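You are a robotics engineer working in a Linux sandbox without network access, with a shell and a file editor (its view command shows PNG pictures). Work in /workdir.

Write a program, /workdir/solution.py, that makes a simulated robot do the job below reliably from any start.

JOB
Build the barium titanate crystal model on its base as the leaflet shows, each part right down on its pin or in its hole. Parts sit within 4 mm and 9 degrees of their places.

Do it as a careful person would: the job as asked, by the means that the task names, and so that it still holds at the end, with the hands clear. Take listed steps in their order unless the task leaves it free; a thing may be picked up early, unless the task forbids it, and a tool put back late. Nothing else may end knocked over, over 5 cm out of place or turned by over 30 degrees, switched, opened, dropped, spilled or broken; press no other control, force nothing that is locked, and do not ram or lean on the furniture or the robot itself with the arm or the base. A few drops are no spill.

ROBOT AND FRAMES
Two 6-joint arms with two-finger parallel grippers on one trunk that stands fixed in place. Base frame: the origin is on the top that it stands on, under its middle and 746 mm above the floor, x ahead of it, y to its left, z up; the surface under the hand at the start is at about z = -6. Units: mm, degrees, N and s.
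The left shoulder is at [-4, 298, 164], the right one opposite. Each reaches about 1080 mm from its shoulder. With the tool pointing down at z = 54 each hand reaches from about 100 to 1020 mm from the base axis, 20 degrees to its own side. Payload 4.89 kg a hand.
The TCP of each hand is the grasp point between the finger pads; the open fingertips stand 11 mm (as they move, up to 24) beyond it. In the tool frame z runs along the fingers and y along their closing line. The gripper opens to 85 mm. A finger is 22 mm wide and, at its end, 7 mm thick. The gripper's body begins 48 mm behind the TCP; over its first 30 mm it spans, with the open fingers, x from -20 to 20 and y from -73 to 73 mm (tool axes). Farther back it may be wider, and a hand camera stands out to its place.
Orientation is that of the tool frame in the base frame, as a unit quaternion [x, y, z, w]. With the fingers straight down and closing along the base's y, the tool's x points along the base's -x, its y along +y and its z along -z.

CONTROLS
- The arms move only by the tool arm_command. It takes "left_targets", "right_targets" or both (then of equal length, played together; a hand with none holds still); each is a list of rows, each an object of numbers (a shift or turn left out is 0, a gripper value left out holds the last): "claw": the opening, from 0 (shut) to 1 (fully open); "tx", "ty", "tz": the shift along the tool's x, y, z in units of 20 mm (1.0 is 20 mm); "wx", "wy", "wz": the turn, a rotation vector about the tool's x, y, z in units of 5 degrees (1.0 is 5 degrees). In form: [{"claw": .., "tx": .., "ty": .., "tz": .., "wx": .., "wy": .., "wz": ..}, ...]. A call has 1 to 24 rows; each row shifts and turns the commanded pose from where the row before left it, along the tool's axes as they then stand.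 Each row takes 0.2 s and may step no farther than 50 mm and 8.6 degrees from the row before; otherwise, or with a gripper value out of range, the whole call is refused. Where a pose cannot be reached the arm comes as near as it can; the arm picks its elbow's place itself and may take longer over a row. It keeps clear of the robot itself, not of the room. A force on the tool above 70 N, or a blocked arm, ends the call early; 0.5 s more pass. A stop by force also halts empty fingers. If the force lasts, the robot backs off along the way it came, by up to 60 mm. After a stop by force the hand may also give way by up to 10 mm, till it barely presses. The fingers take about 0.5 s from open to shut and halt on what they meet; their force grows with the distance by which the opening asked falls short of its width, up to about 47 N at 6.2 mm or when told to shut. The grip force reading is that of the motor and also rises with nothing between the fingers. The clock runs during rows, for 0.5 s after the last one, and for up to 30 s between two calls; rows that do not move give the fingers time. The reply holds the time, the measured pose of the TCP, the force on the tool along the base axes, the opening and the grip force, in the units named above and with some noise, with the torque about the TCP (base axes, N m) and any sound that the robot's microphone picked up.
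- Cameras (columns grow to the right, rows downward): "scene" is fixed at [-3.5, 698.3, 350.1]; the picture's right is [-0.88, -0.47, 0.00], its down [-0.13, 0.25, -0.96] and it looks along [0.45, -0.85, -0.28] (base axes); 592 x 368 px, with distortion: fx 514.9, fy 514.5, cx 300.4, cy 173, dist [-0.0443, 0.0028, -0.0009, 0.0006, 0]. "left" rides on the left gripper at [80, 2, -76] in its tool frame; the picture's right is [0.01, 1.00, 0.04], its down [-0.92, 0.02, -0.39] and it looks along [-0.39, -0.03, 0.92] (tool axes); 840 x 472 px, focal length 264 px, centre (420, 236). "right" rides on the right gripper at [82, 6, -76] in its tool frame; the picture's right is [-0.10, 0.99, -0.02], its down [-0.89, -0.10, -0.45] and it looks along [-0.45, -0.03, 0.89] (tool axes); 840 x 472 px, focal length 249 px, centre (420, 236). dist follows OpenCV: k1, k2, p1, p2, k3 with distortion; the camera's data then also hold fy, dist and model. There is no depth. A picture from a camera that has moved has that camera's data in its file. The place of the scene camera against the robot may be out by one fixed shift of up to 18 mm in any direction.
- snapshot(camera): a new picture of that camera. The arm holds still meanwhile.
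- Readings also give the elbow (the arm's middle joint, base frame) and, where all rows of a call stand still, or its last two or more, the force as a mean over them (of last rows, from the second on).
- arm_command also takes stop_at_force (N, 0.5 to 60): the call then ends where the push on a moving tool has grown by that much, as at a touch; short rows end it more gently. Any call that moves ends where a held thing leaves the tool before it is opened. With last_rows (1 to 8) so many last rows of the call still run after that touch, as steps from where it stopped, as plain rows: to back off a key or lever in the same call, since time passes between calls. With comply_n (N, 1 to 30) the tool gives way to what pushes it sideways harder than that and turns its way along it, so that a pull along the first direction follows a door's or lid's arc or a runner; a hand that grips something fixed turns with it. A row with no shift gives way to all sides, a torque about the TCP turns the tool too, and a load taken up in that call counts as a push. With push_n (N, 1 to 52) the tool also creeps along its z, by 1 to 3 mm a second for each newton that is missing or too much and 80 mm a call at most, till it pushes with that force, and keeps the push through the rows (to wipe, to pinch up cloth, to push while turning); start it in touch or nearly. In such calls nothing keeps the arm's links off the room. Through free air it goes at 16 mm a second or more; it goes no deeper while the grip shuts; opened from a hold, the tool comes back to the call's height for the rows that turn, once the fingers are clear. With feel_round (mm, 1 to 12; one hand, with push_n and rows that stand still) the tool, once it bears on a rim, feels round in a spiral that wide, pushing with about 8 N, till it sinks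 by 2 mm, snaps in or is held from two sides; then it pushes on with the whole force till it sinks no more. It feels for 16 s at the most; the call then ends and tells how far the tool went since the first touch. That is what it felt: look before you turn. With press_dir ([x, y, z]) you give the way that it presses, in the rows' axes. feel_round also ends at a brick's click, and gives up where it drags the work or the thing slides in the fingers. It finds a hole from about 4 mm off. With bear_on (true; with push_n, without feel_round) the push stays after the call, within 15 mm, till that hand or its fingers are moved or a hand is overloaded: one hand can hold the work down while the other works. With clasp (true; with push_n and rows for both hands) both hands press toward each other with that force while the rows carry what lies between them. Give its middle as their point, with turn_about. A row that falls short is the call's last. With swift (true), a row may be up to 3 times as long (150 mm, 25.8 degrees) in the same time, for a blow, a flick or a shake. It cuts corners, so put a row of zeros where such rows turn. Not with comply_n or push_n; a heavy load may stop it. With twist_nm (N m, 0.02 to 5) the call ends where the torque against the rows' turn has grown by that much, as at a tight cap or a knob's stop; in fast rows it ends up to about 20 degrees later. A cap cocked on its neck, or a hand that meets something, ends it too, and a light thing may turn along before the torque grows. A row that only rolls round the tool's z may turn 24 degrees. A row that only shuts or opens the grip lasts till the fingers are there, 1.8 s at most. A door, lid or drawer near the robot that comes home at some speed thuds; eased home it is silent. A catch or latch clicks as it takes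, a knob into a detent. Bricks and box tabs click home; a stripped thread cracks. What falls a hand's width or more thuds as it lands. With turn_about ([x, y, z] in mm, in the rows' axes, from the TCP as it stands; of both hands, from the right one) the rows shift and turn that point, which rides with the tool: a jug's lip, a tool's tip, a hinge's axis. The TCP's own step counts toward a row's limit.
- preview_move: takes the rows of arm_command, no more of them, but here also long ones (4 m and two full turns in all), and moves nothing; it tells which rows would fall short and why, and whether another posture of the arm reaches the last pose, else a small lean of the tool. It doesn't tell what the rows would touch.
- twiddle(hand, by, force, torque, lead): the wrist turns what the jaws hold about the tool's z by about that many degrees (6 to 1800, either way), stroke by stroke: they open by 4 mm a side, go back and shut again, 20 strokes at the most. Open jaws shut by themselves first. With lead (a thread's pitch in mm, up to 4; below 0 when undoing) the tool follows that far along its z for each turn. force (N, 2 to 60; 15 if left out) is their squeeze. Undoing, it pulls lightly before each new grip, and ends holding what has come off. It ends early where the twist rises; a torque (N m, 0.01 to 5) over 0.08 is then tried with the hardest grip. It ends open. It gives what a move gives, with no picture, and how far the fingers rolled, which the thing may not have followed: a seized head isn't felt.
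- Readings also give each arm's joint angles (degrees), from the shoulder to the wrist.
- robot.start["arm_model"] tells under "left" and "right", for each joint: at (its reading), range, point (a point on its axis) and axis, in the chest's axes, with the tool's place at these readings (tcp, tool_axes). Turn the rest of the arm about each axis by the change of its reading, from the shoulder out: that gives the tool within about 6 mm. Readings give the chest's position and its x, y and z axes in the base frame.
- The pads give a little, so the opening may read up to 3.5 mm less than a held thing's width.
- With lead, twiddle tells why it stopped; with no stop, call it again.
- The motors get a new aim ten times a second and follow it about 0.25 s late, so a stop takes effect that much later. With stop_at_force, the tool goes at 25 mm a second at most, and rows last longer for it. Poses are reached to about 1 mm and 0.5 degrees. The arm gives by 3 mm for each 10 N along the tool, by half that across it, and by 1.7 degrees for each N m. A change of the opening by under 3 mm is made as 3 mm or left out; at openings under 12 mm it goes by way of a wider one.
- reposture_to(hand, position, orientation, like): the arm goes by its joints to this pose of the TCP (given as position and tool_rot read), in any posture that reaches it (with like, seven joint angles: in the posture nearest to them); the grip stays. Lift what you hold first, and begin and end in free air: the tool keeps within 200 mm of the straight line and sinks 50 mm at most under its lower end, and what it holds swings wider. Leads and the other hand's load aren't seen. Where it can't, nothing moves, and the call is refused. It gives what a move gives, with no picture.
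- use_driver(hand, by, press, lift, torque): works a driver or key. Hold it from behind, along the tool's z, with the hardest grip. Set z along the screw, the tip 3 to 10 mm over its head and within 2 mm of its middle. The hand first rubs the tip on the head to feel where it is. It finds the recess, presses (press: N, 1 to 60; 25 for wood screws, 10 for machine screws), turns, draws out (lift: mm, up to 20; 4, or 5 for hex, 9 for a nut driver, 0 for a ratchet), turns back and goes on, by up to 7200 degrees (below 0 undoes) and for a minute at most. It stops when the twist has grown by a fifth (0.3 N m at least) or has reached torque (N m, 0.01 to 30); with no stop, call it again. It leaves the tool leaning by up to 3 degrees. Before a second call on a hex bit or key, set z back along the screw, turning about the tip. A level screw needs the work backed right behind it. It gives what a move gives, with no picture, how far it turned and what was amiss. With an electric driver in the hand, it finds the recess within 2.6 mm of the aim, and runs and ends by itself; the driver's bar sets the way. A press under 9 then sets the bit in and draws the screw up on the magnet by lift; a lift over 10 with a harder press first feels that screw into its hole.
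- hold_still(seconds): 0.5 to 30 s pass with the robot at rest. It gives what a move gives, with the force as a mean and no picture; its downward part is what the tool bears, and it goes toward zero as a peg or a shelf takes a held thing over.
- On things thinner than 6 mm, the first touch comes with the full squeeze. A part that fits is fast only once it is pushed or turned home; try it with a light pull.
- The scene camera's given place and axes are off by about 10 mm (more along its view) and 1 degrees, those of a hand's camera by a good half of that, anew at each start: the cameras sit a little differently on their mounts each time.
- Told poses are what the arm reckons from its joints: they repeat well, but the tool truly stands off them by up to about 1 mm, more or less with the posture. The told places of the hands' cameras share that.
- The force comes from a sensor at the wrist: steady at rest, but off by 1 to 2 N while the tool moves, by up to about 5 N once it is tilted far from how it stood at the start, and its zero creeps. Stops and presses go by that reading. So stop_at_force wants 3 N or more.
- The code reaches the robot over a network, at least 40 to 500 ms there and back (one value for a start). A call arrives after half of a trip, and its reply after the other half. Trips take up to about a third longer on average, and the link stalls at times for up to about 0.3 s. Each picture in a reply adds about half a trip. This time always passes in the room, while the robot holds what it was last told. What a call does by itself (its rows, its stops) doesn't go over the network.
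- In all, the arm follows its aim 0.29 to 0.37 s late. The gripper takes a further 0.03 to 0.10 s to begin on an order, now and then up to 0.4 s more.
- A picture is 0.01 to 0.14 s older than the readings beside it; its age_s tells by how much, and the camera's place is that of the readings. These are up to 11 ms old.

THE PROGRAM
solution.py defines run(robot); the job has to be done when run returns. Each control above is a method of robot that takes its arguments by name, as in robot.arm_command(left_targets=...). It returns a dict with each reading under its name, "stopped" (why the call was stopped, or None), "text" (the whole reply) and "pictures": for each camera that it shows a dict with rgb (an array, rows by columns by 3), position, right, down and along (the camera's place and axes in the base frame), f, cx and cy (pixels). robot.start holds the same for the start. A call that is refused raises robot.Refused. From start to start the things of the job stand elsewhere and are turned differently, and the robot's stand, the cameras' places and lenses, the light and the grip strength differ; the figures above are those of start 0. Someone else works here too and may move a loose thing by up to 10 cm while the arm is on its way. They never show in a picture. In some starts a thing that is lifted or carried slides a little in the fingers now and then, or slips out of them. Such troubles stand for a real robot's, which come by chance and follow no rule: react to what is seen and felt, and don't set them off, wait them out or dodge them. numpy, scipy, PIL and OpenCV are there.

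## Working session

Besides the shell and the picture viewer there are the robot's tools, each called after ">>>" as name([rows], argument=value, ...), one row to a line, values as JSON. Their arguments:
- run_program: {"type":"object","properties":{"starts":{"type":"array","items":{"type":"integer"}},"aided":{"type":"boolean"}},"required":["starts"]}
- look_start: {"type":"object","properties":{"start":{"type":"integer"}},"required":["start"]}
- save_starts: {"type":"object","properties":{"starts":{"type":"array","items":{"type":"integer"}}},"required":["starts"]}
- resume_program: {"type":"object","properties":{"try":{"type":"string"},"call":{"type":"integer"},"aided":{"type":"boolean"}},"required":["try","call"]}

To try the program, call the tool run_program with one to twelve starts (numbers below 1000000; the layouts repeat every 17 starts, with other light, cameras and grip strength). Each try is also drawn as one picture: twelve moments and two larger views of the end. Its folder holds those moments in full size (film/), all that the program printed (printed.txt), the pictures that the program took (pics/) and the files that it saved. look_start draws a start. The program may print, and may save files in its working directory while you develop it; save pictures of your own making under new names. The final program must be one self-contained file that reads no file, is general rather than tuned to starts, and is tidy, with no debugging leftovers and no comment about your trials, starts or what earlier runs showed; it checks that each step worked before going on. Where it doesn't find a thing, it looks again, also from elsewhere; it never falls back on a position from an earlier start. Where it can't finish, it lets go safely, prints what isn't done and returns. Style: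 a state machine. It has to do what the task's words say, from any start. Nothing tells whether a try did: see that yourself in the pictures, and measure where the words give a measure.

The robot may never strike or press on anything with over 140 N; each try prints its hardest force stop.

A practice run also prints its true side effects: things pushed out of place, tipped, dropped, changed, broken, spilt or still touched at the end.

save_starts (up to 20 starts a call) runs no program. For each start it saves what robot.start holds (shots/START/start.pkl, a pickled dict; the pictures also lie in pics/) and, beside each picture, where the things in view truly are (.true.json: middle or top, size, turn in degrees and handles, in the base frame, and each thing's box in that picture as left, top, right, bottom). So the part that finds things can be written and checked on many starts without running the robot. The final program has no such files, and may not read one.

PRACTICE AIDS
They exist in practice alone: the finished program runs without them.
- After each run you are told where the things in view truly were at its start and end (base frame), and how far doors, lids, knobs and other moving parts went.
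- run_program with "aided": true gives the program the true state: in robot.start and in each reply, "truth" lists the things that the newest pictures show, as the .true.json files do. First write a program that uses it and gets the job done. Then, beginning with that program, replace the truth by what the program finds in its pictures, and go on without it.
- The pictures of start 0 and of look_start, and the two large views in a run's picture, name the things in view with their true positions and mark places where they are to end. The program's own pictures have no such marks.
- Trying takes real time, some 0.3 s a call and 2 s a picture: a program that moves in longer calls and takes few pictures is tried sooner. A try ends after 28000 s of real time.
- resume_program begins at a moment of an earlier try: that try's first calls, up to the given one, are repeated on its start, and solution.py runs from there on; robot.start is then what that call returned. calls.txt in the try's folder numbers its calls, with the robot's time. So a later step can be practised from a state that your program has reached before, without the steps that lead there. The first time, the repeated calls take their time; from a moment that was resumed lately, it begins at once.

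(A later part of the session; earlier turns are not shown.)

```bash
cd /workdir && cat dev/src/60_arm.py dev/src/70_rig.py
```

```text
# ---------------------------------------------------------------- one arm

MAST = Link(np.array([10.0, 0.0, 50.0]), np.array([-155.0, 0.0, 810.0]), 42)
COLUMNS = [Link(np.array([60.0, y, 0.0]), np.array([60.0, y, SHOULDER_HEIGHT]), 62) for y in (420.0, -420.0)]
GIVE = 0.3  # mm that the arm yields to each newton


class Setback(Exception):
    """A step has gone wrong; the text says how."""


def off_columns(pose):
    """A pose, moved out of the zone round the columns' feet from which the robot keeps its fingers."""
    for column in COLUMNS:
        out = (pose.origin - column.start) * [1, 1, 0]
        least = np.interp(pose.origin[2], [26, 42, 90, 115], [114, 132, 132, 112])
        pose = pose.moved(max(least - norm(out), 0) * unit(out))
    return pose


class Hand:
    """One arm: its readings, the pose last commanded, the part that it holds, and the shape of its links."""

    def __init__(self, robot, side):
        self.robot, self.side = robot, side
        self.sign = 1 if side == "left" else -1
        self.column, self.other_column = COLUMNS[::self.sign]
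        self.foot = self.column.start
        self.mount = Mount()
        self.hold = None
        self.read(robot.start)
        self.aim = self.gripper

    def read(self, reply):
        axes = Rotation.from_quat(reply[self.side + "_tool_rot"]).as_matrix()
        self.gripper = Gripper(reply[self.side + "_position"], axes, reply[self.side + "_grip_width"])
        self.force = np.array(reply[self.side + "_wrist_force"])

    def take(self, part):
        """Note that a part now sits so in the fingers."""
        self.hold = (part, self.gripper)

    def load(self, pose=None):
        """The held part, with the gripper as it stands or at another pose."""
        return self.hold[0].carried(self.hold[1], pose or self.gripper)

    def radius(self, pose):
        return norm((pose.wrist - self.foot)[:2])

    def facing(self, pose):
        aside = np.arcsin(min(WRIST_ASIDE / self.radius(pose), 1))
        return bearing(pose.wrist - self.foot) + self.sign * np.degrees(aside)

    def twist(self, pose):
        return wrap(tool_yaw(swing(pose.axis, -UP) @ pose.axes) - self.facing(pose))

    def links(self, pose):
        """The arm's links from its column outward, or None where the pose is out of easy reach."""
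        ahead, left = heading(self.facing(pose)), heading(self.facing(pose) + 90)
        inward, shoulder = -self.sign * left, self.foot + SHOULDER_HEIGHT * UP
        onward = unit(np.cross(pose.axis, left))
        knuckle = pose.wrist - 100 * onward
        out, up = (knuckle - shoulder) @ ahead, (knuckle - shoulder)[2]
        span = np.hypot(out, up)
        if self.radius(pose) < 165 or not 150 < span < 800:
            return None
        rise = np.arctan2(up, out) + np.arccos((UPPER_ARM ** 2 + span ** 2 - FOREARM ** 2) / (2 * UPPER_ARM * span))
        elbow = shoulder + UPPER_ARM * (np.cos(rise) * ahead + np.sin(rise) * UP)
        return [Link(shoulder + 38 * inward, shoulder + 158 * inward, 60),
                Link(shoulder + 138 * inward, elbow + 138 * inward, 50),
                Link(elbow + 138 * inward, elbow + 7 * inward, 58),
                Link(elbow + 7 * inward, knuckle - 127 * inward, 38),
                Link(knuckle - 157 * inward, knuckle, 40),
                Link(knuckle - 20 * onward, pose.wrist, 40),
                Link(pose.wrist - 20 * pose.axis, pose.wrist + 40 * pose.axis, 40)]

    def tool(self, pose):
        """The gripper at a pose, with what it holds."""
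        return [pose.opened(self.gripper.width), self.load(pose)] if self.hold else [pose]

    def bodies(self, pose):
        return [*self.tool(pose), *(self.links(pose) or [])]

    def silhouette(self):
        """The gripper and the links as they stand."""
        return [self.gripper, self.column, *(self.links(self.gripper) or [])]

    def fits(self, pose, obstacles, margin, spare=0.0, own_margin=5.0):
        """Whether the arm can take a pose with its links free and the tool a margin away from the obstacles."""
        links = self.links(pose)
        if links is None or abs(self.twist(pose)) > 160 - spare:
            return False
        tool, trunk = self.tool(pose), [*COLUMNS, *links[:4], MAST]
        return (clear(links, [MAST, self.other_column, *obstacles], spare)
                and clear(tool, trunk, own_margin + spare) and clear(tool, obstacles, margin + spare))

    def between(self, start, goal, share):
        """A pose on the way from one to another that neither winds the wrist too far nor brings it too near."""
        def blend(value):
            return (1 - share) * value(start) + share * value(goal)

        yaw = blend(lambda pose: self.facing(pose) + self.twist(pose))
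        axes = swing(-UP, blend(lambda pose: pose.axis)) @ tool_axes(yaw)
        pose = Gripper(blend(lambda pose: pose.origin), axes, goal.width)
        lack = min(self.radius(start), self.radius(goal), 280) - self.radius(pose)
        return off_columns(pose.moved(max(lack, 0) * heading(bearing(pose.wrist - self.foot))))

    def leg(self, start, goal, step=None):
        """Poses for the rows from one pose to another, easing in and out."""
        step = step or (30.0 if self.hold else 45.0)
        count = max(int(norm(goal.origin - start.origin) / step), 1)
        while count < 200:
            speeds = np.minimum((np.minimum(np.arange(count), np.arange(count)[::-1]) + 0.7) / 2.4, 1)
            poses = [self.between(start, goal, share) for share in np.cumsum(speeds) / speeds.sum()]
            haste = max(max(norm(b.origin - a.origin) / step, norm(rotvec_of(a.axes.T @ b.axes)) / 8.2) / speed
                        for a, b, speed in zip([off_columns(start), *poses], poses, speeds))
            if haste <= 1:
                return poses if haste > 0.001 else []
            count = max(count + 1, int(haste * speeds.sum()))
        raise Setback(f"the {self.side} arm has no smooth way")

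    def rows(self, poses):
        """The robot's argument that leads the commanded pose through some poses."""
        rows = []
        for last, pose in zip([self.aim, *poses], poses):
            steps = np.r_[(pose.origin - last.origin) @ last.axes / 20, rotvec_of(last.axes.T @ pose.axes) / 5]
            rows.append(dict(zip(("tx", "ty", "tz", "wx", "wy", "wz"), steps.tolist())))
            if pose.width != last.width:
                rows[-1]["claw"] = pose.width / MAX_WIDTH
        return {self.side + "_targets": rows}

    def can_follow(self, poses, descent=()):
        sample = poses[::-(len(poses) // (24 - len(descent)) + 1)][::-1]
        text = self.robot.preview_move(**self.rows([*sample, *descent]))["text"]
        note("preview", text[:200], poses[-1].origin) if "fall short" in text else 0
        return "fall short" not in text

    def follow(self, poses, **options):
        """Play poses as rows. False if the tool was stopped on the way."""
        for first in range(0, len(poses), 24):
            chunk = poses[first:first + 24]
            reply = self.robot.arm_command(**self.rows(chunk), **options)
            self.read(reply)
            self.aim = chunk[-1]
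            note(self.side, len(chunk), "t", reply["t"], self.aim.origin, "err", self.gripper.origin - self.aim.origin, rotvec_of(self.gripper.axes @ self.aim.axes.T), "F", self.force, "w", self.gripper.width, reply["stopped"], extras(reply))
            if reply["stopped"] is not None or norm(self.gripper.origin - self.aim.origin) > 6:
                self.track(1.0)
                return False
            self.track(0.3 if norm(self.force) < 3 else 0.1)
        return True

    def track(self, gain):
        """Draw the reckoned aim toward the readings, since the rows' small errors add up."""
        rotation = turn(gain * rotvec_of(self.gripper.axes @ self.aim.axes.T))
        self.aim = self.aim.moved(gain * (self.gripper.origin - self.aim.origin), rotation)

    def go(self, goal, step=None, **options):
        return self.follow(self.leg(self.aim, goal, step), **options)

    def rise(self, height, step=12.0):
        return self.go(self.aim.moved(height * UP), step)

    def open_to(self, width):
        self.follow([self.aim.opened(width)] * 2)


# ---------------------------------------------------------------- both arms in the scene

class Scene:
    """What is known of the workplace."""

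    def __init__(self):
        self.base = None
        self.room, self.trays, self.loose, self.placed = [], [], [], {}

    def things(self, *apart):
        """The kit's pieces, apart from some."""
        things = [self.base, *self.trays, *self.loose, *self.placed.values()]
        return [thing for thing in things if thing is not None and thing not in apart]

    def obstacles(self, *apart):
        return [*self.things(*apart), *self.room]

    def ground(self, points):
        """The points of the table, the trays or the base that lie under some points."""
        under = np.array(points, float)
        under[..., 2] = self.base.table
        for board in [*self.trays, self.base]:
            over = (abs(board.local(under)[..., :2]) < board.HALF).all(-1)
            under[..., 2] = np.where(over, board.origin[2], under[..., 2])
        return under

    def lacking(self, more=()):
        """The kinds of which not all parts are known, even with some more."""
        known = Counter(part.kind for part in [*self.loose, *self.placed.values(), *more])
        return Counter(seat.kind for seat in SEATS) - known

    def next_seat(self):
        return next((seat for seat in SEATS if seat not in self.placed), None)

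    def seated(self, seat):
        """A part as it is to sit in a seat."""
        pose = self.base.at(seat.place), self.base.axes, self.base.scale
        return Frame(*pose) if seat.kind is FRAME else Part(seat.kind, *pose)

    def sits(self, part, seat):
        """Whether a part is right down in a seat."""
        away = part.centre - self.seated(seat).centre
        note("offset", away, part.tilt) if norm(away) < 20 else 0
        return (part.kind is seat.kind and norm(away[:2]) < 3.2 and -4.5 < away[2] < 2.8
                and part.tilt < (2 if seat.kind is FRAME else 8))

    def shows(self, seat, views):
        """Whether some views show the part in a seat to be right down."""
        part = self.placed[seat]
        found = seek(part, views, self.things(part), [1, 1, 2, 1.5, 1.5, 0.5], part.centre)
        note("shown", part.kind.name, found.support, found.count)
        return found.support > SURE and self.sits(found.thing, seat)

    def move_base(self, base):
        self.placed = {seat: part.carried(self.base, base) for seat, part in self.placed.items()}
        self.base = base

    def follow_base(self, views):
        others = self.things(self.base)
        found = max((fit_base(self.base, view, others) for view in views), key=lambda each: each.support * each.count)
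        found = fit(found.thing, views, others, [1, 1, 1, 0, 0, 1], reaches=(3, 2))
        note("follow base", found.thing.origin - self.base.origin, found.support, found.count)
        if found.support > 0.55 and found.count > 150:
            self.move_base(found.thing)

    def gone(self, view):
        """The nearby loose parts whose places a view shows to be empty."""
        fits = {part: fit(part, [view], self.things(part), [1, 1, 1, 0, 0, 0], reaches=(3, 2))
                for part in self.loose if norm(part.centre - view.eye) < 300}
        note("neighbours", *(f"{part.kind.name[:2]}{found.support:.2f}" for part, found in fits.items() if found.count > 35))
        return [part for part, found in fits.items() if found.count > 35 and found.support < 0.22]

    def review(self, views, centre):
        """Bring all that is known of the place round a centre up to date."""
        def near(thing, reach=165):
            return abs(thing.bounds()[0] - centre)[:2].max() < reach

        if near(self.base):
            self.follow_base(views)
        for part in list(filter(near, self.loose)):
            self.loose.remove(part)
            self.loose += refind(part, views, self.things())
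        for index, tray in enumerate(self.trays):
            if near(tray, 200):
                board, score = find_tray(views, tray.origin, 280, tray.scale, self.things(tray))
                note("tray", board.origin, score)
                if score > 0.6 and (norm(board.origin - tray.origin) > 2 or not tray.posts):
                    self.trays[index] = board
        self.loose += find_parts(views, centre, 190, self)
        self.trays = [tray if tray.posts or not near(tray, 200) else furnish(tray, views, self.loose)
                      for tray in self.trays]
        for seat, part in product(SEATS, self.loose):
            if seat not in self.placed and self.sits(part, seat):
                self.loose.remove(part)
                self.placed[seat] = self.seated(seat)


def camera_pose(eye, target, yaw, width):
    """A gripper with its camera at the eye, leaning no more than is needed to have the target well in view."""
    x, y, z = tool_axes(yaw).T @ unit(target - eye)
    pitch = np.degrees(np.arctan2(x, np.hypot(y, z))) + 7
    roll = -np.degrees(np.arctan2(y, z))
    axes = tool_axes(yaw) @ turn([roll - np.clip(roll, -30, 30), 0, 0]) @ turn([0, pitch - np.clip(pitch, -12, 0), 0])
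    return Gripper(eye - axes @ CAMERA_PLACE, axes, width)


def framed(pose, points):
    """Which points the camera of a gripper has in view, clear of its fingers."""
    x, y, z = (pose.local(points) - CAMERA_PLACE).T
    return (x < 0.22 * z) & (x > -0.72 * z) & (abs(y) < 1.2 * z)


class Rig:
    """Moves the two arms about without touching the scene or each other, and takes pictures."""
    MARGIN, SPARE, ARM_MARGIN = 15.0, 3.0, 25.0

    def __init__(self, robot, scene):
        self.robot, self.scene = robot, scene
        self.hands = [Hand(robot, "left"), Hand(robot, "right")]
        self.random, self.variety = np.random.default_rng(0), 0.0

    def other(self, hand):
        return self.hands[hand is self.hands[0]]

    def nearest(self, point):
        return self.hands[int(point[1] < self.scene.base.origin[1] - 1)]

    def pause(self):
        """Let things come to rest, and take fresh readings."""
        reply = self.robot.hold_still(seconds=1.5)
        for hand in self.hands:
            hand.read(reply)

    def picture(self, hand):
        picture = self.robot.snapshot(camera=hand.side)["pictures"][hand.side]
        return View(picture, hand.mount, [body for each in self.hands for body in each.silhouette()])

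    def cheapest(self, options, extra_cost=lambda option: 0):
        """Pairs of cost and option give the options in the order of their whole cost.

        The extra cost is worked out only as needed, and None rules an option out.
        The variety shuffles the order a little, so that a second attempt differs from the first."""
        queue = [(cost + self.variety * self.random.random(), False, index) for index, (cost, _) in enumerate(options)]
        heapq.heapify(queue)
        while queue:
            cost, whole, index = heapq.heappop(queue)
            if whole:
                yield options[index][1]
            elif (extra := extra_cost(options[index][1])) is not None:
                heapq.heappush(queue, (cost + extra, True, index))

    def doubtful(self):
        """The space over the trays, as long as a part may stand there unseen."""
        unseen = self.scene.lacking(hand.load() for hand in self.hands if hand.hold)
        return [Box(tray.origin, tray.axes, [*(Tray.HALF + 5), 122]) for tray in self.scene.trays if unseen]

    def routes(self, hand, goal):
        """Lists of poses that lead up, across as low as is safe, and down to a goal: direct, then by a detour."""
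        obstacles, start, wide = self.scene.obstacles(), hand.aim, max(hand.aim.width, goal.width)
        doubtful = self.doubtful()
        if not hand.fits(goal, obstacles, 0, self.SPARE):
            return

        def free(poses):
            return all(clear(hand.tool(pose), doubtful, self.MARGIN)
                       and hand.fits(pose.opened(wide), obstacles, self.MARGIN, 0, own_margin) for pose in poses)

        heights = max(start.origin[2], goal.origin[2]) + np.array([0, 25, 50, 80, 110, 150, 200, 270])
        levels = [[pose.moved((height - pose.origin[2]) * UP) for pose in (start, goal)] for height in heights]
        for own_margin, detour in product((26, 5), (False, True)):
            for first, last in filter(free, [[start, goal], *levels]):
                middle = hand.between(first, last, 0.5)
                hub = middle.moved((hand.foot + [340, -170 * hand.sign, 0] - middle.wrist) * [1, 1, 0])
                crossing = hand.leg(first, hub) + hand.leg(hub, last) if detour else hand.leg(first, last)
                descent = hand.leg(last, goal)
                if free(crossing) and all(hand.fits(pose, obstacles, 1.5) for pose in descent):
                    yield [*hand.leg(start, first), *crossing, *descent] or [goal]
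                    break

    def apart(self, hand, poses, bodies):
        return all(clear(hand.bodies(pose), bodies, self.ARM_MARGIN) for pose in poses)

    def step_aside(self, hand, goal):
        """Go to a goal if there is a way past the other arm as it stands."""
        other = self.other(hand)
        for route in self.routes(hand, goal):
            if self.apart(hand, route[2:], other.bodies(other.aim)) and hand.can_follow(route):
                self.drive(hand, route)
                return True
        return False

    def make_way(self, hand, poses):
        """Take the other arm out of the way of some poses of a hand. False if that can't be done."""
        other = self.other(hand)
        if self.apart(hand, poses, other.bodies(other.aim)):
            return True
        places = [other.foot + reach * heading(other.sign * angle) + height * UP for reach in (340, 430, 530)
                  for angle in (-40, -25, -10, 5, 25) for height in (220, 330, 460)]
        places.sort(key=lambda place: norm(place - other.aim.origin))
        rests = (Gripper(place, tool_axes(0), other.aim.width) for place in places)
        return any(self.apart(hand, poses[::-1], other.bodies(rest)) and self.step_aside(other, rest) for rest in rests)

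    def drive(self, hand, route):
        if not hand.follow(route):
            raise Setback(f"the {hand.side} arm was stopped on its way")

    def try_move(self, hand, goal, above=0.0):
        """Go to a goal, or to some height above it, if there is a way all the way down to it."""
        descent = [off_columns(goal.moved(height * UP)) for height in (55, 35, 15, 0) if height < above]
        for route in self.routes(hand, off_columns(goal.moved(above * UP))):
            if self.make_way(hand, [*route[2:], route[-1], *descent]) and hand.can_follow(route, descent):
                self.drive(hand, route)
                return True
        return False

    def withdraw(self, hand):
        """Take a hand high up on its own side of the base."""
        aside = self.scene.base.origin[1] + 280 * hand.sign
        return any(self.try_move(hand, Gripper([ahead, aside, 300], tool_axes(0), hand.aim.width)) for ahead in (350, 420))

    def effort(self, hand, pose):
        """About how many rows it takes to get to a pose."""
        return max(norm(pose.origin - hand.aim.origin) / 45, abs(hand.twist(pose) - hand.twist(hand.aim)) / 8)

    def look_around(self, centre, spin=0.0):
        """Views of a place from four sides, or from as near to these as a hand gets, that cover it all over."""
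        hand, views = self.nearest(centre), []
        if norm((self.other(hand).aim.origin - centre)[:2]) < 250:
            self.withdraw(self.other(hand))
        points = centre + np.array(list(product((-110, -40, 40, 110), (-125, -45, 45, 125), (5, 95))))
        wanted = np.ones(len(points))
        for side in spin + hand.sign * np.array([-50, -130, 130, 50]):
            options = []
            for out, height, shift in product((210, 150, 90, 30, -60), (260, 320), (0, -25, 25, -55, 55)):
                eye = centre + out * heading(side + shift) + height * UP
                for yaw in range(-90, 91, 30) if all(norm(eye - view.eye) > 70 for view in views) else ():
                    pose = camera_pose(eye, centre + 30 * UP, yaw, MAX_WIDTH)
                    awkward = height + abs(out - 160) + 2 * abs(shift) + angle_between(pose.axis, -UP)
                    missed = wanted @ ~framed(pose, points) / wanted.sum()
                    options.append((self.effort(hand, pose) + awkward / 4 + 120 * missed, pose))
            if any(self.try_move(hand, pose) for pose in self.cheapest(options) if self.roomy(hand, pose)):
                views.append(self.picture(hand))
                wanted[framed(hand.aim, points)] /= 2
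        return views

    def roomy(self, hand, pose):
        return hand.fits(pose, [*self.scene.obstacles(), *self.doubtful()], self.MARGIN, self.SPARE)

    def watch(self, hand, part, elsewhere=False):
        """A view of a part from the other hand's camera, across the line of sight of this hand's own."""
        other, scene = self.other(hand), self.scene
        screens, target = [*scene.things(part), part, hand.gripper], (2 * part.centre + scene.base.origin) / 3
        sight = unit(hand.gripper.at(CAMERA_PLACE) - part.origin)

        def dimness(eye):
            shown = unhidden(eye, joined(part.outlines(eye)).points, screens).mean()
            sine = norm(np.cross(sight, unit(eye - part.origin)))
            return norm(eye - part.centre) / max(sine, 0.01) / max(shown, 0.01) ** 0.5 / 3

        present = other.aim.at(CAMERA_PLACE)
        ideal = camera_pose(present, target, other.facing(other.aim) + other.twist(other.aim), 0)
        stay = angle_between(ideal.axis, other.aim.axis) < 16 and not self.variety
        options = [(dimness(present) - 40, other.aim)] if stay else []
        for angle, out, height in product(range(-100, 101, 25), (190, 250, 330), (150, 200, 250, 320)):
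            eye = np.r_[part.centre[:2], scene.base.origin[2] + height] + out * heading(other.sign * 100 + angle)
            cost = dimness(eye)
            for yaw in (-45, 0, 45):
                pose = camera_pose(eye, target, yaw, 20)
                options.append((cost + self.effort(other, pose) + angle_between(pose.axis, -UP) / 3, pose))
        strokes = [hand.aim.moved(height * UP) for height in (-40, 0, 50)]
        options = [(cost + 200 * (elsewhere and norm(pose.at(CAMERA_PLACE) - present) < 130), pose)
                   for cost, pose in options if framed(pose, part.centre)]
        for pose in self.cheapest(options):
            if pose is other.aim or (self.roomy(other, pose) and self.apart(hand, strokes, other.bodies(pose))
                                     and self.step_aside(other, pose)):
                return self.picture(other)
        raise Setback("there is no place to watch from")
```

```bash
cd /workdir && cat dev/src/80_grasp.py dev/src/50_find.py
```

```text
# ---------------------------------------------------------------- planning grasps

Grasp = namedtuple("Grasp", "hand part pose width shallow")
HOVER, LET_GO, LEAST_GAP, GOOD_GAP = 55.0, 16.0, 2.0, 8.0


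def crowding(gap):
    """The cost of a narrow gap, in rows of travel."""
    return 1.5 * max(GOOD_GAP - gap, 0) ** 2


def head_up(part, pose):
    """The part, with that end counted as its top which points toward a gripper, if both ends are alike."""
    return part.reversed() if part.kind.reversible and part.axis @ pose.axes @ [-0.1, 0, 1] > 0 else part


def holds(part):
    """Where a part can be gripped: the point, the tool's yaw, the width there and the bite."""
    kind, scale = part.kind, part.scale
    if kind is FRAME:
        return [(part.centre + HALF_CELL * scale * out + shift * along, bearing(out) + side,
                 kind.grip_width * scale, kind.bite)
                for (out, along), side, shift in product(part.sides(), (90, -90), (0, 11, -11, 22, -22))]
    if kind.flank and not part.stands:
        return [(end.level(kind.flank), bearing(end.axis) + 180, 10.0 * scale, 11.0) for end in (part, part.reversed())]
    first = 0 if part.stands else bearing(part.axis)
    return [(part.level(kind.grip_height), first + yaw, kind.grip_width * scale, kind.bite) for yaw in range(0, 360, 15)]


def grasp_options(rig, part):
    """Ways to put open fingers round a part, each with the cost of its awkwardness."""
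    pitches = (0, 15, -15, 30, -30, 45) if part.stands else (0, 15, -15, 30, -30, 45, 55, 63)
    lean = swing(UP, part.axis if part.stands and part.kind.flank else UP)
    for (point, yaw, width, bite), pitch in product(holds(part), pitches):
        axes, headroom = lean @ tool_axes(yaw, pitch), (point - rig.scene.ground(point))[2] - LEAST_GAP - 0.2
        full = bite * -axes[2, 2] + 11 * abs(axes[2, 0])
        for gap, less in product((8.0, 4.5), (0.0, 3.0, 6.0) if part.kind.drilled else (0.0,)):
            depth = min(full - less, headroom)
            pose = Gripper(point - (fingertip(width) - bite) * axes[:, 2] + (full - depth) * UP, axes, width + 2 * gap)
            if norm(off_columns(pose).origin - pose.origin) > 3:
                continue
            slant = angle_between(head_up(part, pose).axis, -pose.axis)
            cost = abs(pitch) / 3 + slant * 2 / 3 + abs(wrap(yaw)) / 12 + 4 * (8 - gap) + 3 * (full - depth)
            cost += 3 * (norm(point - part.centre) - HALF_CELL * part.scale) if part.kind is FRAME else 0
            for hand in rig.hands:
                far = 0 if hand is rig.nearest(point) else 45
                yield cost + far, Grasp(hand, part, pose, width, headroom < 7)


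def stroke_cost(hand, pose, shut_width, obstacles):
    """The cost of crowding where fingers come down, shut or open, and go up again; None if they would touch."""
    poses = [pose, pose.opened(shut_width)]
    least = LEAST_GAP / 3 if hand.hold else LEAST_GAP  # a grasp never comes out quite as planned
    if hand.links(pose) is None or not clear(poses, obstacles, least):
        return None
    ends = [pose, pose.moved(max(150 - pose.origin[2] / 3, HOVER) * UP)]
    if not all(hand.fits(end, [], 0, Rig.SPARE) for end in ends):
        return None
    links = clearance([link for end in ends for link in hand.links(end)], obstacles, GOOD_GAP)
    raised = [each.moved(height * UP) for each in poses for height in (6, 30)]
    gap = clearance(raised, obstacles, GOOD_GAP)
    return crowding(gap) + crowding(links) if links > Rig.SPARE and gap > least else None


def grasps(rig, parts, can_seat):
    """Ways to take one of some parts, the best first."""
    def extra_cost(grasp):
        hand, part, pose = grasp[:3]
        if hand.links(pose) is None or not clear(hand.bodies(pose), [part], LEAST_GAP):
            return None
        cost = stroke_cost(hand, pose, grasp.width, rig.scene.obstacles(part))
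        return cost if cost is None or can_seat(hand, part, pose.opened(grasp.width)) else cost + 70

    return rig.cheapest([option for part in parts for option in grasp_options(rig, part)], extra_cost)


def seating_pose(part, pose, goal, spin=0.0):
    """Where a gripper that holds a part has to be to have it upright at a goal, turned about the vertical by spin."""
    part = head_up(part, pose)
    rotation = turn(spin * UP) @ swing(part.axis, UP)
    if part.kind is FRAME:
        rotation = turn(wrap(bearing(goal.axes[:, 0]) - bearing(rotation @ part.axes[:, 0]), 90) * UP) @ rotation
    return pose.moved(goal.origin - part.origin, rotation, part.origin).opened(0)


def seatings(rig, hand, part, pose, goal):
    """The poses in which a gripper can leave a part upright at a goal, the best first."""
    ends = [seating_pose(part, pose, goal, spin) for spin in range(0, 360, 90 if goal.kind is FRAME else 15)]
    options = [(abs(hand.twist(end) - hand.twist(pose)) / 30 + abs(tool_yaw(end.axes)) / 10, end) for end in ends]
    obstacles = rig.scene.obstacles(part)
    return rig.cheapest(options, lambda end: stroke_cost(hand, end.opened(pose.width + LET_GO), pose.width, obstacles))


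def restings(rig, hand):
    """Poses in which the held part can be left on a tray, with how far it slides into a holder there.

    Those that leave it upright come first, then those that leave it as it is held."""
    scene, part = rig.scene, hand.load()
    spots = [(tray, tray.at([x, y, 0])) for tray in scene.trays for x in range(-84, 85, 14) for y in range(-105, 106, 14)]

    def room(tray, spot):
        around = min(clearance_of(spot + 15 * UP, scene.obstacles(tray)[:1] + scene.loose), 90)
        posts = min([norm(spot - tray.at([x, y, 0])) - radius for x, y, radius, _ in tray.posts]
                    + [abs(tray.local(spot)[1] - y) for y in tray.battens] + [40])
        return around + 2 * posts - norm(spot - part.centre) / 10

    spots = [spot for tray, spot in sorted(spots, key=lambda each: -room(*each))[:60:4]]
    if part.kind.shafts:
        entry = part.kind.shafts[0][1]
        places = [tray.at([x, y, max(height - entry, 0)]) for tray in scene.trays
                  for x, y, radius, height in tray.posts if radius > 5]
        places.sort(key=lambda place: norm(place - part.centre) / 10 - min(clearance_of(place, scene.loose), 90))
    else:
        entry, places = 0.0, spots
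    for place in places:
        goal = part.moved(place - part.origin, swing(part.axis, UP))
        if clear([goal], scene.loose, 10) and clear([goal.moved(20 * UP)], scene.things(), 1):
            yield from ((pose, entry) for pose in islice(seatings(rig, hand, part, hand.gripper, goal), 3))
    lowest = min((points[:, 2] - radii).min() for points, radii in (body.cloud() for body in hand.tool(hand.aim)))
    for spot, lift in product(spots, (1, 16)):
        pose = hand.aim.moved(spot - np.r_[part.centre[:2], lowest - lift])
        if clear(hand.tool(pose), scene.things(), 0):
            yield pose, 0.0


# ---------------------------------------------------------------- finding loose parts

COLOUR_LEVELS = {greenness: (0.26, 0.19), redness: (0.45, 0.35), blueness: (0.2, 0.12)}


def patch_depths(view, shade, level):
    """For each pixel, how deep it lies in a patch of a colour; highlights and bores are filled in."""
    other = cv2.GaussianBlur(shade(view.rgb), (0, 0), 1.0) < level
    _, labels, stats, _ = cv2.connectedComponentsWithStats(other.astype(np.uint8), connectivity=4)
    patches = ~other | (stats[labels, cv2.CC_STAT_AREA] < 250)
    depths = cv2.distanceTransform(np.pad(patches, 1).astype(np.uint8), cv2.DIST_L2, 0)[1:-1, 1:-1]
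    return cv2.GaussianBlur(depths, (0, 0), 1.0)


def ball_guesses(views, shade, radius, heights):
    """Places where patches of a colour in several views agree with a ball's size, the best first."""
    guesses = []
    for level in COLOUR_LEVELS[shade]:
        depths = [patch_depths(view, shade, level) for view in views]
        for view, own in zip(views, depths):
            for row, column in summits(own, 9, 3.5)[:60]:
                ray = np.r_[[column, row] - view.middle, view.focal] @ view.axes
                places = view.eye + ray * ((heights - view.eye[2]) / min(ray[2], -1))[:, None]
                total, count = 0.0, 0
                for other, depth in zip(views, depths):
                    pixels = other.project(places)
                    size = other.sample(pixels, depth) * ((places - other.eye) @ other.axes[2]) / other.focal
                    seen = other.inside(pixels, 8)
                    total, count = total + seen * np.maximum(1 - abs(size / radius - 0.95), 0), count + seen
                scores = total / np.maximum(count, 2)
                guesses.append((scores.max(), places[scores.argmax()]))
    return [place for score, place in sorted(guesses, key=lambda guess: -guess[0]) if score > 0.45]


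def coloured(ball, views, solids):
    """The share of a ball's visible face that shows its colour, and in how many views it can be seen."""
    centre, radius, shade = ball.level(ball.kind.ball[0]), ball.kind.ball[1] * ball.scale, ball.kind.shade
    shares = []
    for view in views:
        toward = unit(view.eye - centre)
        face = circle(centre + 0.72 * radius * toward, toward, 0.72 * radius, 16).points
        seen = view.sees(face, solids)
        if seen.sum() > 7:
            shares.append(np.mean(shade(view.colours(face[seen])) > COLOUR_LEVELS[shade][1]))
    return np.mean(shares or [0]), len(shares)


def find_balls(views, kind, centre, extent, base, solids):
    """Plain spheres of a kind's size and colour near a centre that are none of the known solids."""
    radius, scale, table = kind.ball[1], base.scale, base.table
    sphere = replace(kind, length=2 * radius, ball=(radius, radius), shafts=(), drilled=False)
    tried = [part.level(part.kind.ball[0]) for part in solids if isinstance(part, Part) and part.kind.ball]
    balls = []
    for guess in ball_guesses(views, kind.shade, radius * scale, table + np.arange(radius - 4, 125, 2.0)):
        fresh = all(norm(guess - place) > 0.5 * radius for place in tried)
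        if fresh and abs(guess - centre)[:2].max() < extent and clearance_of(guess, [*solids, *balls]) > 4:
            tried.append(guess)
            found = fit(Part(sphere, guess - UP * radius * scale, np.eye(3), scale), views, [*solids, *balls],
                        [10, 10, 10, 0, 0, 0], reaches=(8, 5, 3, 2))
            share, count = coloured(found.thing, views, [*solids, *balls])
            if found.support > 0.45 and share > 0.55 and count > 1:
                if clearance_of(found.thing.centre, [*solids, *balls]) > 0.6 * radius:
                    balls.append(found.thing)
    return balls


def clearance_of(point, solids):
    return min([solid.distance(point) for solid in solids], default=np.inf)


def flanks(views, points, axes, radii):
    """From 0 to 1: how well both sides of a round shaft show at points on its axis."""
    total, count = 0.0, 0
    for view in views:
        aside = np.asarray(radii)[..., None] * unit(np.cross(axes, view.eye - points))
        pixels, normals = view.normals(points + aside, axes, aside)
        both = view.edginess(pixels, normals), view.edginess(view.project(points - aside), normals)
        total, count = total + np.minimum(*both).clip(0), count + view.inside(pixels)
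    return total / np.maximum(count, 3)


def shaft_scores(kind, views, origins, axes, scale):
    """From 0 to 1: how well a part's shaft and pins show, for many origins and axes at once."""
    heights, radii = np.array([(height, radius) for low, high, radius in kind.shafts
                               for height in np.arange(low + 4, high - 2, 13 if radius > 4 else 4)]).T
    axes = axes[..., None, :]
    return flanks(views, origins[..., None, :] + scale * heights[:, None] * axes, axes, scale * radii).mean(-1)


def with_shaft(ball, kind, views, table, solids):
    """The part of a kind whose shaft best fits on a ball, and the evidence for it. A ball that is aloft stands."""
    scale, height = ball.scale, kind.ball[0] * ball.scale

    def attempt(axis, doubt):
        part = seek(Part(kind, ball.centre - height * axis, upright(axis), scale), views, solids,
                    [0.5, 0.5, 0.5, doubt, doubt, 0], ball.centre, upright(axis)).thing
        bare = Part(replace(kind, ball=None), part.origin, part.axes, scale)
        _, support, count = fit(bare, views, [ball, *solids], np.zeros(6), reaches=(2,))
        return part, support * min(count / 30, 1)

    steepest = np.degrees(np.arcsin(np.clip((ball.centre[2] - table + 3) / height, 0, 1)))
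    standing, support = attempt(UP, 1.0) if steepest == 90 else (None, 0.0)
    axes = np.concatenate([directions(np.arange(0, 360, 2 / max(np.cos(np.radians(rise)), 0.004)), rise)
                           for rise in np.arange(min(steepest, 84), -16, -2.0)])
    scores = shaft_scores(kind, views, ball.centre - height * axes, axes, scale)
    slanting = []
    for _ in range(4):
        axis = axes[scores.argmax()]
        slanting.append(attempt(axis, 2.5))
        scores[axes @ axis > 0.99] = -1
    best = max(slanting, key=lambda each: each[1])
    return (standing, 0.5 + support) if standing and best[1] < max(support + 0.15, SURE) else best


def with_bore(ball, kind, views, solids):
    """The drilled ball whose bore best fits the dark spots on a ball, and how dark they are, from 0 to 1."""
    radius = kind.ball[1] * ball.scale
    axes = np.concatenate([directions(np.arange(0, 360, 5 / max(np.cos(np.radians(rise)), 0.01)), rise)
                           for rise in np.arange(90, -1, -5.0)])
    total, weight = np.zeros(len(axes)), np.full(len(axes), 0.15)
    for view in views:
        ends = axes * np.sign(axes @ (view.eye - ball.centre))[:, None]
        facing = (ends * unit(view.eye - ball.centre - radius * ends)).sum(1)
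        facing = np.maximum(facing - 0.25, 0) * view.sees(ball.centre + radius * ends, solids)
        first, second = across(ends)
        around = np.stack([0.88 * ends + 0.47 * aside for aside in (first, second, -first, -second)])
        outer = np.sort(view.colours(ball.centre + radius * around).max(-1), 0)[1]
        inner = view.colours(ball.centre + 0.86 * radius * ends).max(-1)
        total, weight = total + facing * (1 - inner / (outer + 1)), weight + facing
    axis = axes[(total / weight).argmax()]
    part = Part(kind, ball.centre - kind.length / 2 * ball.scale * axis, upright(axis), ball.scale)
    return fit(part, views, solids, [1, 1, 1, 5, 5, 5], part.centre, reaches=(3, 2)).thing, (total / weight).max()


def standing_rods(views, ground, scale):
    """Guesses at corner rods that stand on a grid of points, by their grey ends and a shaft that mirrors the tray."""
    scores = 1.0
    for heights, radius, material, apart in (((7, 11, 15), 6, steeliness, 0.35), ((32, 56, 80), 5, woodiness, 0.1),
                                             ((96, 102, 109), 5, steeliness, 0.35)):
        points, total, count = ground[..., None, :] + scale * np.array(heights)[:, None] * UP, 0.0, 0
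        for view in views:
            aside = (radius + 3.5) * scale * unit(np.cross(UP, view.eye - points))
            alone = 1 - apart * sum(material(view.colours(points + offset)) for offset in (aside, -aside))
            seen = view.inside(view.project(points))
            total, count = total + (seen * alone * material(view.colours(points))).mean(-1), count + seen.mean(-1)
        scores = scores * total / np.maximum(count, 2)
    for cell in summits(cv2.GaussianBlur(np.cbrt(scores), (0, 0), 0.6), 9, 0.45)[:24]:
        yield Part(ROD, ground[tuple(cell)], np.eye(3), scale)


def rod_likeness(views, centres, axis, scale):
    """From 0 to 1: how well a shaft with a collar and a pin at both ends shows, for some centres along an axis."""
    def shown(heights, radius):
        return flanks(views, centres[:, None] + scale * heights[:, None] * axis, axis, radius * scale).mean(1)

    def collar(view, middles):
        toward = unit(np.cross(axis, np.cross(view.eye - middles, axis)))
        pixels, normals = view.normals(middles + 6.5 * scale * toward, np.cross(axis, toward), axis)
        return np.max([view.edginess(pixels + step * normals, normals) for step in (-1, 0, 1)], 0).clip(0)

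    scores = shown(np.arange(-35, 36, 5), 5) ** 2
    for sign in (1, -1):
        pin = shown(sign * np.arange(43, 55, 2), 2.9) - shown(sign * np.arange(44, 70, 3), 5)
        scores *= pin.clip(0) * np.mean([collar(view, centres + sign * 39.5 * scale * axis) for view in views], 0)
    return scores ** (1 / 6)


def fallen_rods(views, ground, scale, solids):
    """Guesses at corner rods that lie or lean over a grid of points, from where a piece of steel shaft shows."""
    points = (ground.reshape(-1, 1, 3) + np.array([6, 11, 16, 21, 27, 34, 42])[:, None] * UP).reshape(-1, 3)
    points = points[np.mean([steeliness(view.colours(points)) for view in views], 0) > 0.45]
    scores = np.max([flanks(views, points, axis, 5 * scale) for axis in directions(np.arange(0, 180, 15), 0)], 0)
    points = points[np.argsort(-scores)[:2000]]
    points, guesses = points[np.min([solid.distance(points) for solid in solids], 0) > 2.5], []
    axes = directions(np.arange(0, 180, 3), np.arange(-52, 53, 4))[:, None]
    while len(points) and len(guesses) < 40:
        line = points[0] + np.arange(-30, 31, 10)[:, None] * axes
        axis = axes[flanks(views, line, axes, 5 * scale).mean(1).argmax(), 0]
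        piece = Part(replace(ROD, shafts=((-30, 30, 5),)), points[0], upright(axis), scale)
        piece = fit(piece, views, [], [2, 2, 0, 3, 3, 0], axes=piece.axes, reaches=(3, 2)).thing
        centres = piece.at(np.arange(-40, 41)[:, None] * UP)
        scores = rod_likeness(views, centres, piece.axis, scale)
        origin = centres[scores.argmax()] - ROD.length / 2 * scale * piece.axis
        guesses.append((scores.max(), Part(ROD, origin, piece.axes, scale)))
        points = points[norm(points - points[0]) > 12]
    note("fallen", *(f"{score:.2f}" for score, _ in sorted(guesses, key=lambda each: -each[0])[:8]))
    yield from (rod for score, rod in sorted(guesses, key=lambda guess: -guess[0]) if score > 0.32)


def find_frame(views, centre, extent, scale, solids):
    """The frame, lying about level near a centre, as a Fit."""
    step = 2.0
    cells = flat_grid((76, 76), step / scale)
    steel = Frame(np.zeros(3), np.eye(3), 1.0).distance(np.dstack([cells, np.full(cells.shape[:2], 2.0)])) < 0
    template = cv2.GaussianBlur(steel.astype(np.float32), (0, 0), 0.8)
    template -= cv2.GaussianBlur(template, (0, 0), 3.0)
    _, place, yaw, _ = match_flat(views, centre, extent, step, np.arange(-45, 45, 2.5),
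                                  whiteness, [template])
    return seek(Frame(place - UP * FRAME.length * scale, turn(yaw * UP), scale), views, solids, [2, 2, 2, 1, 1, 1.5])


def part_of_ball(ball, kinds, views, table, solids):
    """The part of one of some kinds to which a ball belongs, if any."""
    likeliest, least = None, SURE
    for kind in kinds:
        if kind.shade is ball.kind.shade:
            if kind.drilled:
                part, evidence = with_bore(ball, kind, views, solids)
                evidence += 0.5 if kind is GREEN else 0.15
            else:
                part, evidence = with_shaft(ball, kind, views, table, solids)
            note("evidence", kind.name, ball.centre, evidence)
            if evidence > least:
                likeliest, least = part, evidence
    return likeliest


def refind(part, views, solids):
    """A list of the part as it now lies, which is empty only if the views show that it has left its place."""
    found = seek(part, views, solids, [2, 2, 1, 2, 2, 1], part.centre)
    note("refind", part.kind.name, found.thing.centre - part.centre, found.support, found.count) if found.support < 0.6 else 0
    if found.support < SURE or found.count < 80:
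        return [part] if found.support > 0.3 or found.count < 80 else []
    return [with_bore(found.thing, part.kind, views, solids)[0] if part.kind.drilled else found.thing]


def find_parts(views, centre, extent, scene):
    """The parts near a centre that the scene lacks."""
    scale, table, solids, balls, parts = scene.base.scale, scene.base.table, scene.things(), [], []
    on_tray = np.r_[centre[:2], table + TRAY_HEIGHT * scale]
    for kind in (GREEN, RED, CENTRE):
        if any(kind.shade is other.shade for other in scene.lacking()):
            balls += find_balls(views, kind, on_tray, extent, scene.base, [*solids, *scene.room[1:], *balls])
    for ball in balls:
        others = [other for other in balls if other is not ball]
        parts += filter(None, [part_of_ball(ball, scene.lacking(parts), views, table, [*solids, *others])])
    if FRAME in scene.lacking(parts):
        found = find_frame(views, on_tray + 17 * scale * UP, extent + 60, scale, [*solids, *parts])
        note("frame", found.support, found.count)
        if found.support > SURE and found.count > 300:
            parts.append(found.thing)
    ticks = np.arange(-extent, extent, 2.0)
    ground = scene.ground(centre + ticks[:, None, None] * heading(0) + ticks[:, None] * heading(90))
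    guesses = chain(standing_rods(views, ground, scale), fallen_rods(views, ground, scale, [*scene.obstacles(), *parts]))
    while ROD in scene.lacking(parts) and (guess := next(guesses, None)):
        if clear([guess], [*scene.obstacles(), *parts], -8):
            found = seek(guess, views, [*solids, *parts], [2, 2, 2, 0.8, 0.8, 0], guess.centre, guess.axes)
            note("rod", found.thing.centre, found.thing.tilt, found.support, found.count) if found.support > 0.35 else 0
            if found.support > SURE and found.count > 120:
                parts.append(found.thing if found.thing.tilt < 90 else found.thing.reversed())
    return parts


# ---------------------------------------------------------------- finding what stands around

def find_tray(views, centre, extent, scale, solids):
    """The board of a tray near a centre, and how well it matches."""
    step = 4.0
    template = (flat_grid(Tray.HALF + 16, step / scale) < Tray.HALF).all(-1)
    score, place, yaw, _ = match_flat(views, centre, extent, step, np.arange(-90, 90, 3.0), woodiness, [template])
    rough = Tray(place, turn(yaw * UP), scale)
    return fit(rough, views, solids, [10, 10, 0, 0, 0, 3], reaches=(8, 4, 2.5, 2)).thing, score


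def furnish(board, views, parts):
    """Which of the two trays a board is and which way round it lies, by where steel holders show on it."""
    def steel(tray):
        rims = np.concatenate([circle(tray.at([x, y, height + 0.3]), UP, 7.0, 8).points
                               for x, y, radius, height in tray.posts if radius > 5])
        shares = np.concatenate([steeliness(view.colours(rims[view.sees(rims, parts)])) for view in views])
        return shares.sum() / (len(shares) + 8)

    return max((kind(board.origin, turn(spin * UP) @ board.axes, board.scale)
                for kind in (BallTray, RodTray) for spin in (0, 180)), key=steel)


def find_room(views, base):
    """Boxes for the table, the leaflet with all that is behind it, and whatever lies beyond the mat's sides."""
    ground, step = np.r_[base.origin[:2], base.table], 4.0
    room = [Box(ground - 50 * UP, np.eye(3), [2000, 2000, 50])]
    template = np.pad(np.ones((9, 95)), ((8, 0), (5, 5)))
    score, foot, yaw, _ = match_flat(views, ground + 200 * heading(0), (130, 340), step, np.arange(-24, 25, 2.0),
                                     whiteness, [template])
    if score > 0.5:
        lengths = np.arange(-300, 301, 4.0)
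        line = foot + 12 * heading(yaw) + lengths[:, None] * heading(yaw + 90)
        paper = np.mean([whiteness(view.colours(line)) for view in views], 0)
        ends = lengths[np.flatnonzero(paper > 0.65 * np.median(paper[abs(lengths) < 150]))[[0, -1]]]
        sheet, half = turn(yaw * UP) @ turn([0, -63, 0]), np.ptp(ends) * np.array([0.37, 0.52, 0.05])
        note("leaflet", score, foot, yaw, ends)
        room.append(Box(foot + sheet @ [half[0], ends.mean(), -half[2]], sheet, half))
        room.append(Box(foot + 390 * heading(yaw), turn(yaw * UP), [200, 2000, 1500]))
    for side, height, view in zip((90, -90), (350, 1500), views):
        ranges, edges = np.arange(400, 800, 2.0), []
        for yaw in np.arange(side - 12, side + 13):
            pixels = view.project(ground + ranges[:, None, None] * heading(yaw)
                                  + np.arange(-150, 100, 5)[:, None] * heading(yaw - side))
            rgb = view.sample(pixels)
            mat = np.where(view.inside(pixels), (rgb[..., 1] - rgb[..., 0]) / (rgb[..., 1] + 12), 0.1)
            fall = -gaussian_filter1d(mat.clip(0, 0.2).mean(1), 2, order=1)
            edges.append((fall.max(), ranges[fall.argmax()], yaw))
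        fall, distance, yaw = max(edges)
        note("wall", fall, distance, yaw)
        if fall > 0.01:
            room.append(Box(ground + (distance + 195) * heading(yaw), turn(yaw * UP), [200, 2000, height]))
    return room
```

```bash
cd /workdir && cat dev/fake.py dev/build.py dev/devtail.py tmp/h_short.py; python dev/build.py; wc solution.py
```

```text
exec(open('dev/util.py').read())
import time
class Fake:
    class Refused(Exception): pass
    def __init__(s):
        s.h={'left':[np.array([340,200,345.]),tool_axes(0),85],'right':[np.array([340,-280,345.]),tool_axes(0),85]}; s.t=0; s.start=s.rep(); s.n=0
    def rep(s):
        r={'t':round(s.t,1),'stopped':None}
        for k,(p,R,w) in s.h.items(): r.update({k+'_position':p,k+'_tool_rot':Rotation.from_matrix(R).as_quat(),k+'_grip_width':w,k+'_wrist_force':[0,0,0]})
        return r
    def preview_move(s,**k): return {'text':'ok'}
    def hold_still(s,**k): return s.rep()
    def arm_command(s,**k):
        for side,h in s.h.items():
            for r in k.get(side+'_targets',[]):
                t=20*np.array([r[a] for a in('tx','ty','tz')]); w=5*np.array([r[a] for a in('wx','wy','wz')]); assert norm(t)<50 and norm(w)<8.6
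                h[0]=h[0]+h[1]@t; h[1]=h[1]@turn(w); s.t+=.2
                if 'claw' in r: h[2]=r['claw']*85 or s.b.plan.width
            if k.get('stop_at_force')==Builder.PUSH and side+'_targets' in k: h[0]=h[0]+2.5*UP
        s.t+=.8; s.n+=1; return s.rep()
seek=lambda t,*a:Fit(t,1.,999); fit_base=fit=seek; Rig.picture=lambda s,h:types.SimpleNamespace(eye=h.aim.at(CAMERA_PLACE)); checkpoint=lambda *a:''
Scene.gone=lambda s,v:[]; Scene.follow_base=lambda s,v:0
def rev(s,views,c): print('v%d'%len(views),end=' '); new=[p for p in s.hidden if abs(p.centre-c)[:2].max()<190]; s.loose+=new; s.hidden=[p for p in s.hidden if p not in new]
Scene.review=rev
def dry(s,edit=None):
    _DEV['out']=open(f'tmp/fake{s}.txt','w'); t0=time.time()
    r=Fake(); b=r.b=Builder(r); b.scene.__dict__.update(loads(open(f'tmp/scene{s}.pkl','rb').read()).__dict__); sc=b.scene
    if edit: edit(b)
    def prep():
        b.prepared=True; b.search(); return State.SURVEY
    b.prepare=prep; b.PATIENCE=2; sc.hidden,sc.loose=sc.loose,[]
    b.run(); print(s,'sim %.0f calls %d cpu %.0f'%(r.t,r.n,time.time()-t0),flush=True); return b
if __name__=='__main__' and 'fake' in sys.argv[0]:
    for s in (map(int,sys.argv[1:]) if sys.argv[1:] else S6): dry(s)
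import glob,sys,re
s=''.join(open(f).read() for f in sorted(glob.glob('/workdir/dev/src/*.py')))
if 'final' in sys.argv: s=''.join(l for l in s.splitlines(True) if not l.strip().startswith('note('))
else:
    s+=open('/workdir/dev/devtail.py').read()
    for f in sys.argv[1:]: s+=open(f).read()
open('/workdir/solution.py','w').write(s); compile(s,'solution.py','exec'); print(s.count('\n'),'lines')


# ---- development only
import io, pickle, time, traceback, types
np.set_printoptions(precision=2, suppress=True, linewidth=200)
_DEV = dict(out=None, calls=[], states=[], t0=time.process_time())
def note(*a):
    a = ['%.2f' % x if isinstance(x, (float, np.floating)) else x for x in a]
    print('[%d]' % len(_DEV['calls']), *a, file=_DEV['out'], flush=True)
def extras(rep):
    if 'felt' in rep.get('text','') or 'touch' in rep.get('text','') or 'sound' in rep.get('text','').lower(): return repr(rep['text'])
    return {a: b for a, b in rep.items() if not a.startswith(('left', 'right', 'chest', 'head', 'text', 'pictures', 'truth', 'stopped')) and a != 't' and b is not None} or ''
def _names():
    return {id(v): k for k, v in globals().items() if isinstance(v, (type, types.FunctionType, Kind)) and getattr(v, '__module__', None) == Kind.__module__}
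def dumps(obj, robot=None):
    names = _names(); f = io.BytesIO(); p = pickle.Pickler(f, 2)
    p.persistent_id = lambda o: 'robot' if o is robot and o is not None else names.get(id(o)); p.dump(obj); return f.getvalue()
def loads(data, robot=None):
    u = pickle.Unpickler(io.BytesIO(data)); u.persistent_load = lambda n: robot if n == 'robot' else globals()[n]; return u.load()
Gripper.__reduce_ex__ = lambda s, proto: (Gripper, (s.origin, s.axes, s.width))
def checkpoint(builder, state):
    _DEV['states'].append((len(_DEV['calls']), state.name, dumps(builder, builder.robot)))
    return '#%d cpu %.0f' % (len(_DEV['states']) - 1, time.process_time() - _DEV['t0'])
class Recorder:
    def __init__(s, robot): s._r = robot; s.start = robot.start; s.Refused = robot.Refused
    def __getattr__(s, name):
        def call(**k):
            rep = getattr(s._r, name)(**k)
            keep = dict(rep); keep['pictures'] = {c: {a: b for a, b in p.items() if a != 'rgb'} for c, p in (rep.get('pictures') or {}).items()}
            _DEV['calls'].append((name, k, keep)); return rep
        return call
_run = run
def run(robot):
    _DEV['out'] = open('out.txt', 'w'); t0 = time.time()
    try: _run(Recorder(robot))
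    except Exception: note(traceback.format_exc()); print('CRASH', traceback.format_exc()[-300:])
    note('real', time.time() - t0)
    pickle.dump((_DEV['calls'], _DEV['states']), open('rec.pkl', 'wb'))
Builder.PATIENCE = 5
2065 lines
  2065  12289 103341 solution.py
```

```bash
cd /workdir && (timeout 500 python dev/fake.py 15 3 5 > tmp/f1.txt 2>&1 &  timeout 500 python dev/fake.py 16 6 9 > tmp/f2.txt 2>&1; wait); tail -n 20 tmp/f1.txt tmp/f2.txt
```

```text
==> tmp/f1.txt <==
v4 v4 The model is built.
15 sim 548 calls 221 cpu 75

==> tmp/f2.txt <==
v4 v4 The model is built.
16 sim 565 calls 223 cpu 74
v4 v4 The model is built.
6 sim 550 calls 223 cpu 70
v4 v4 The model is built.
9 sim 542 calls 220 cpu 71
```

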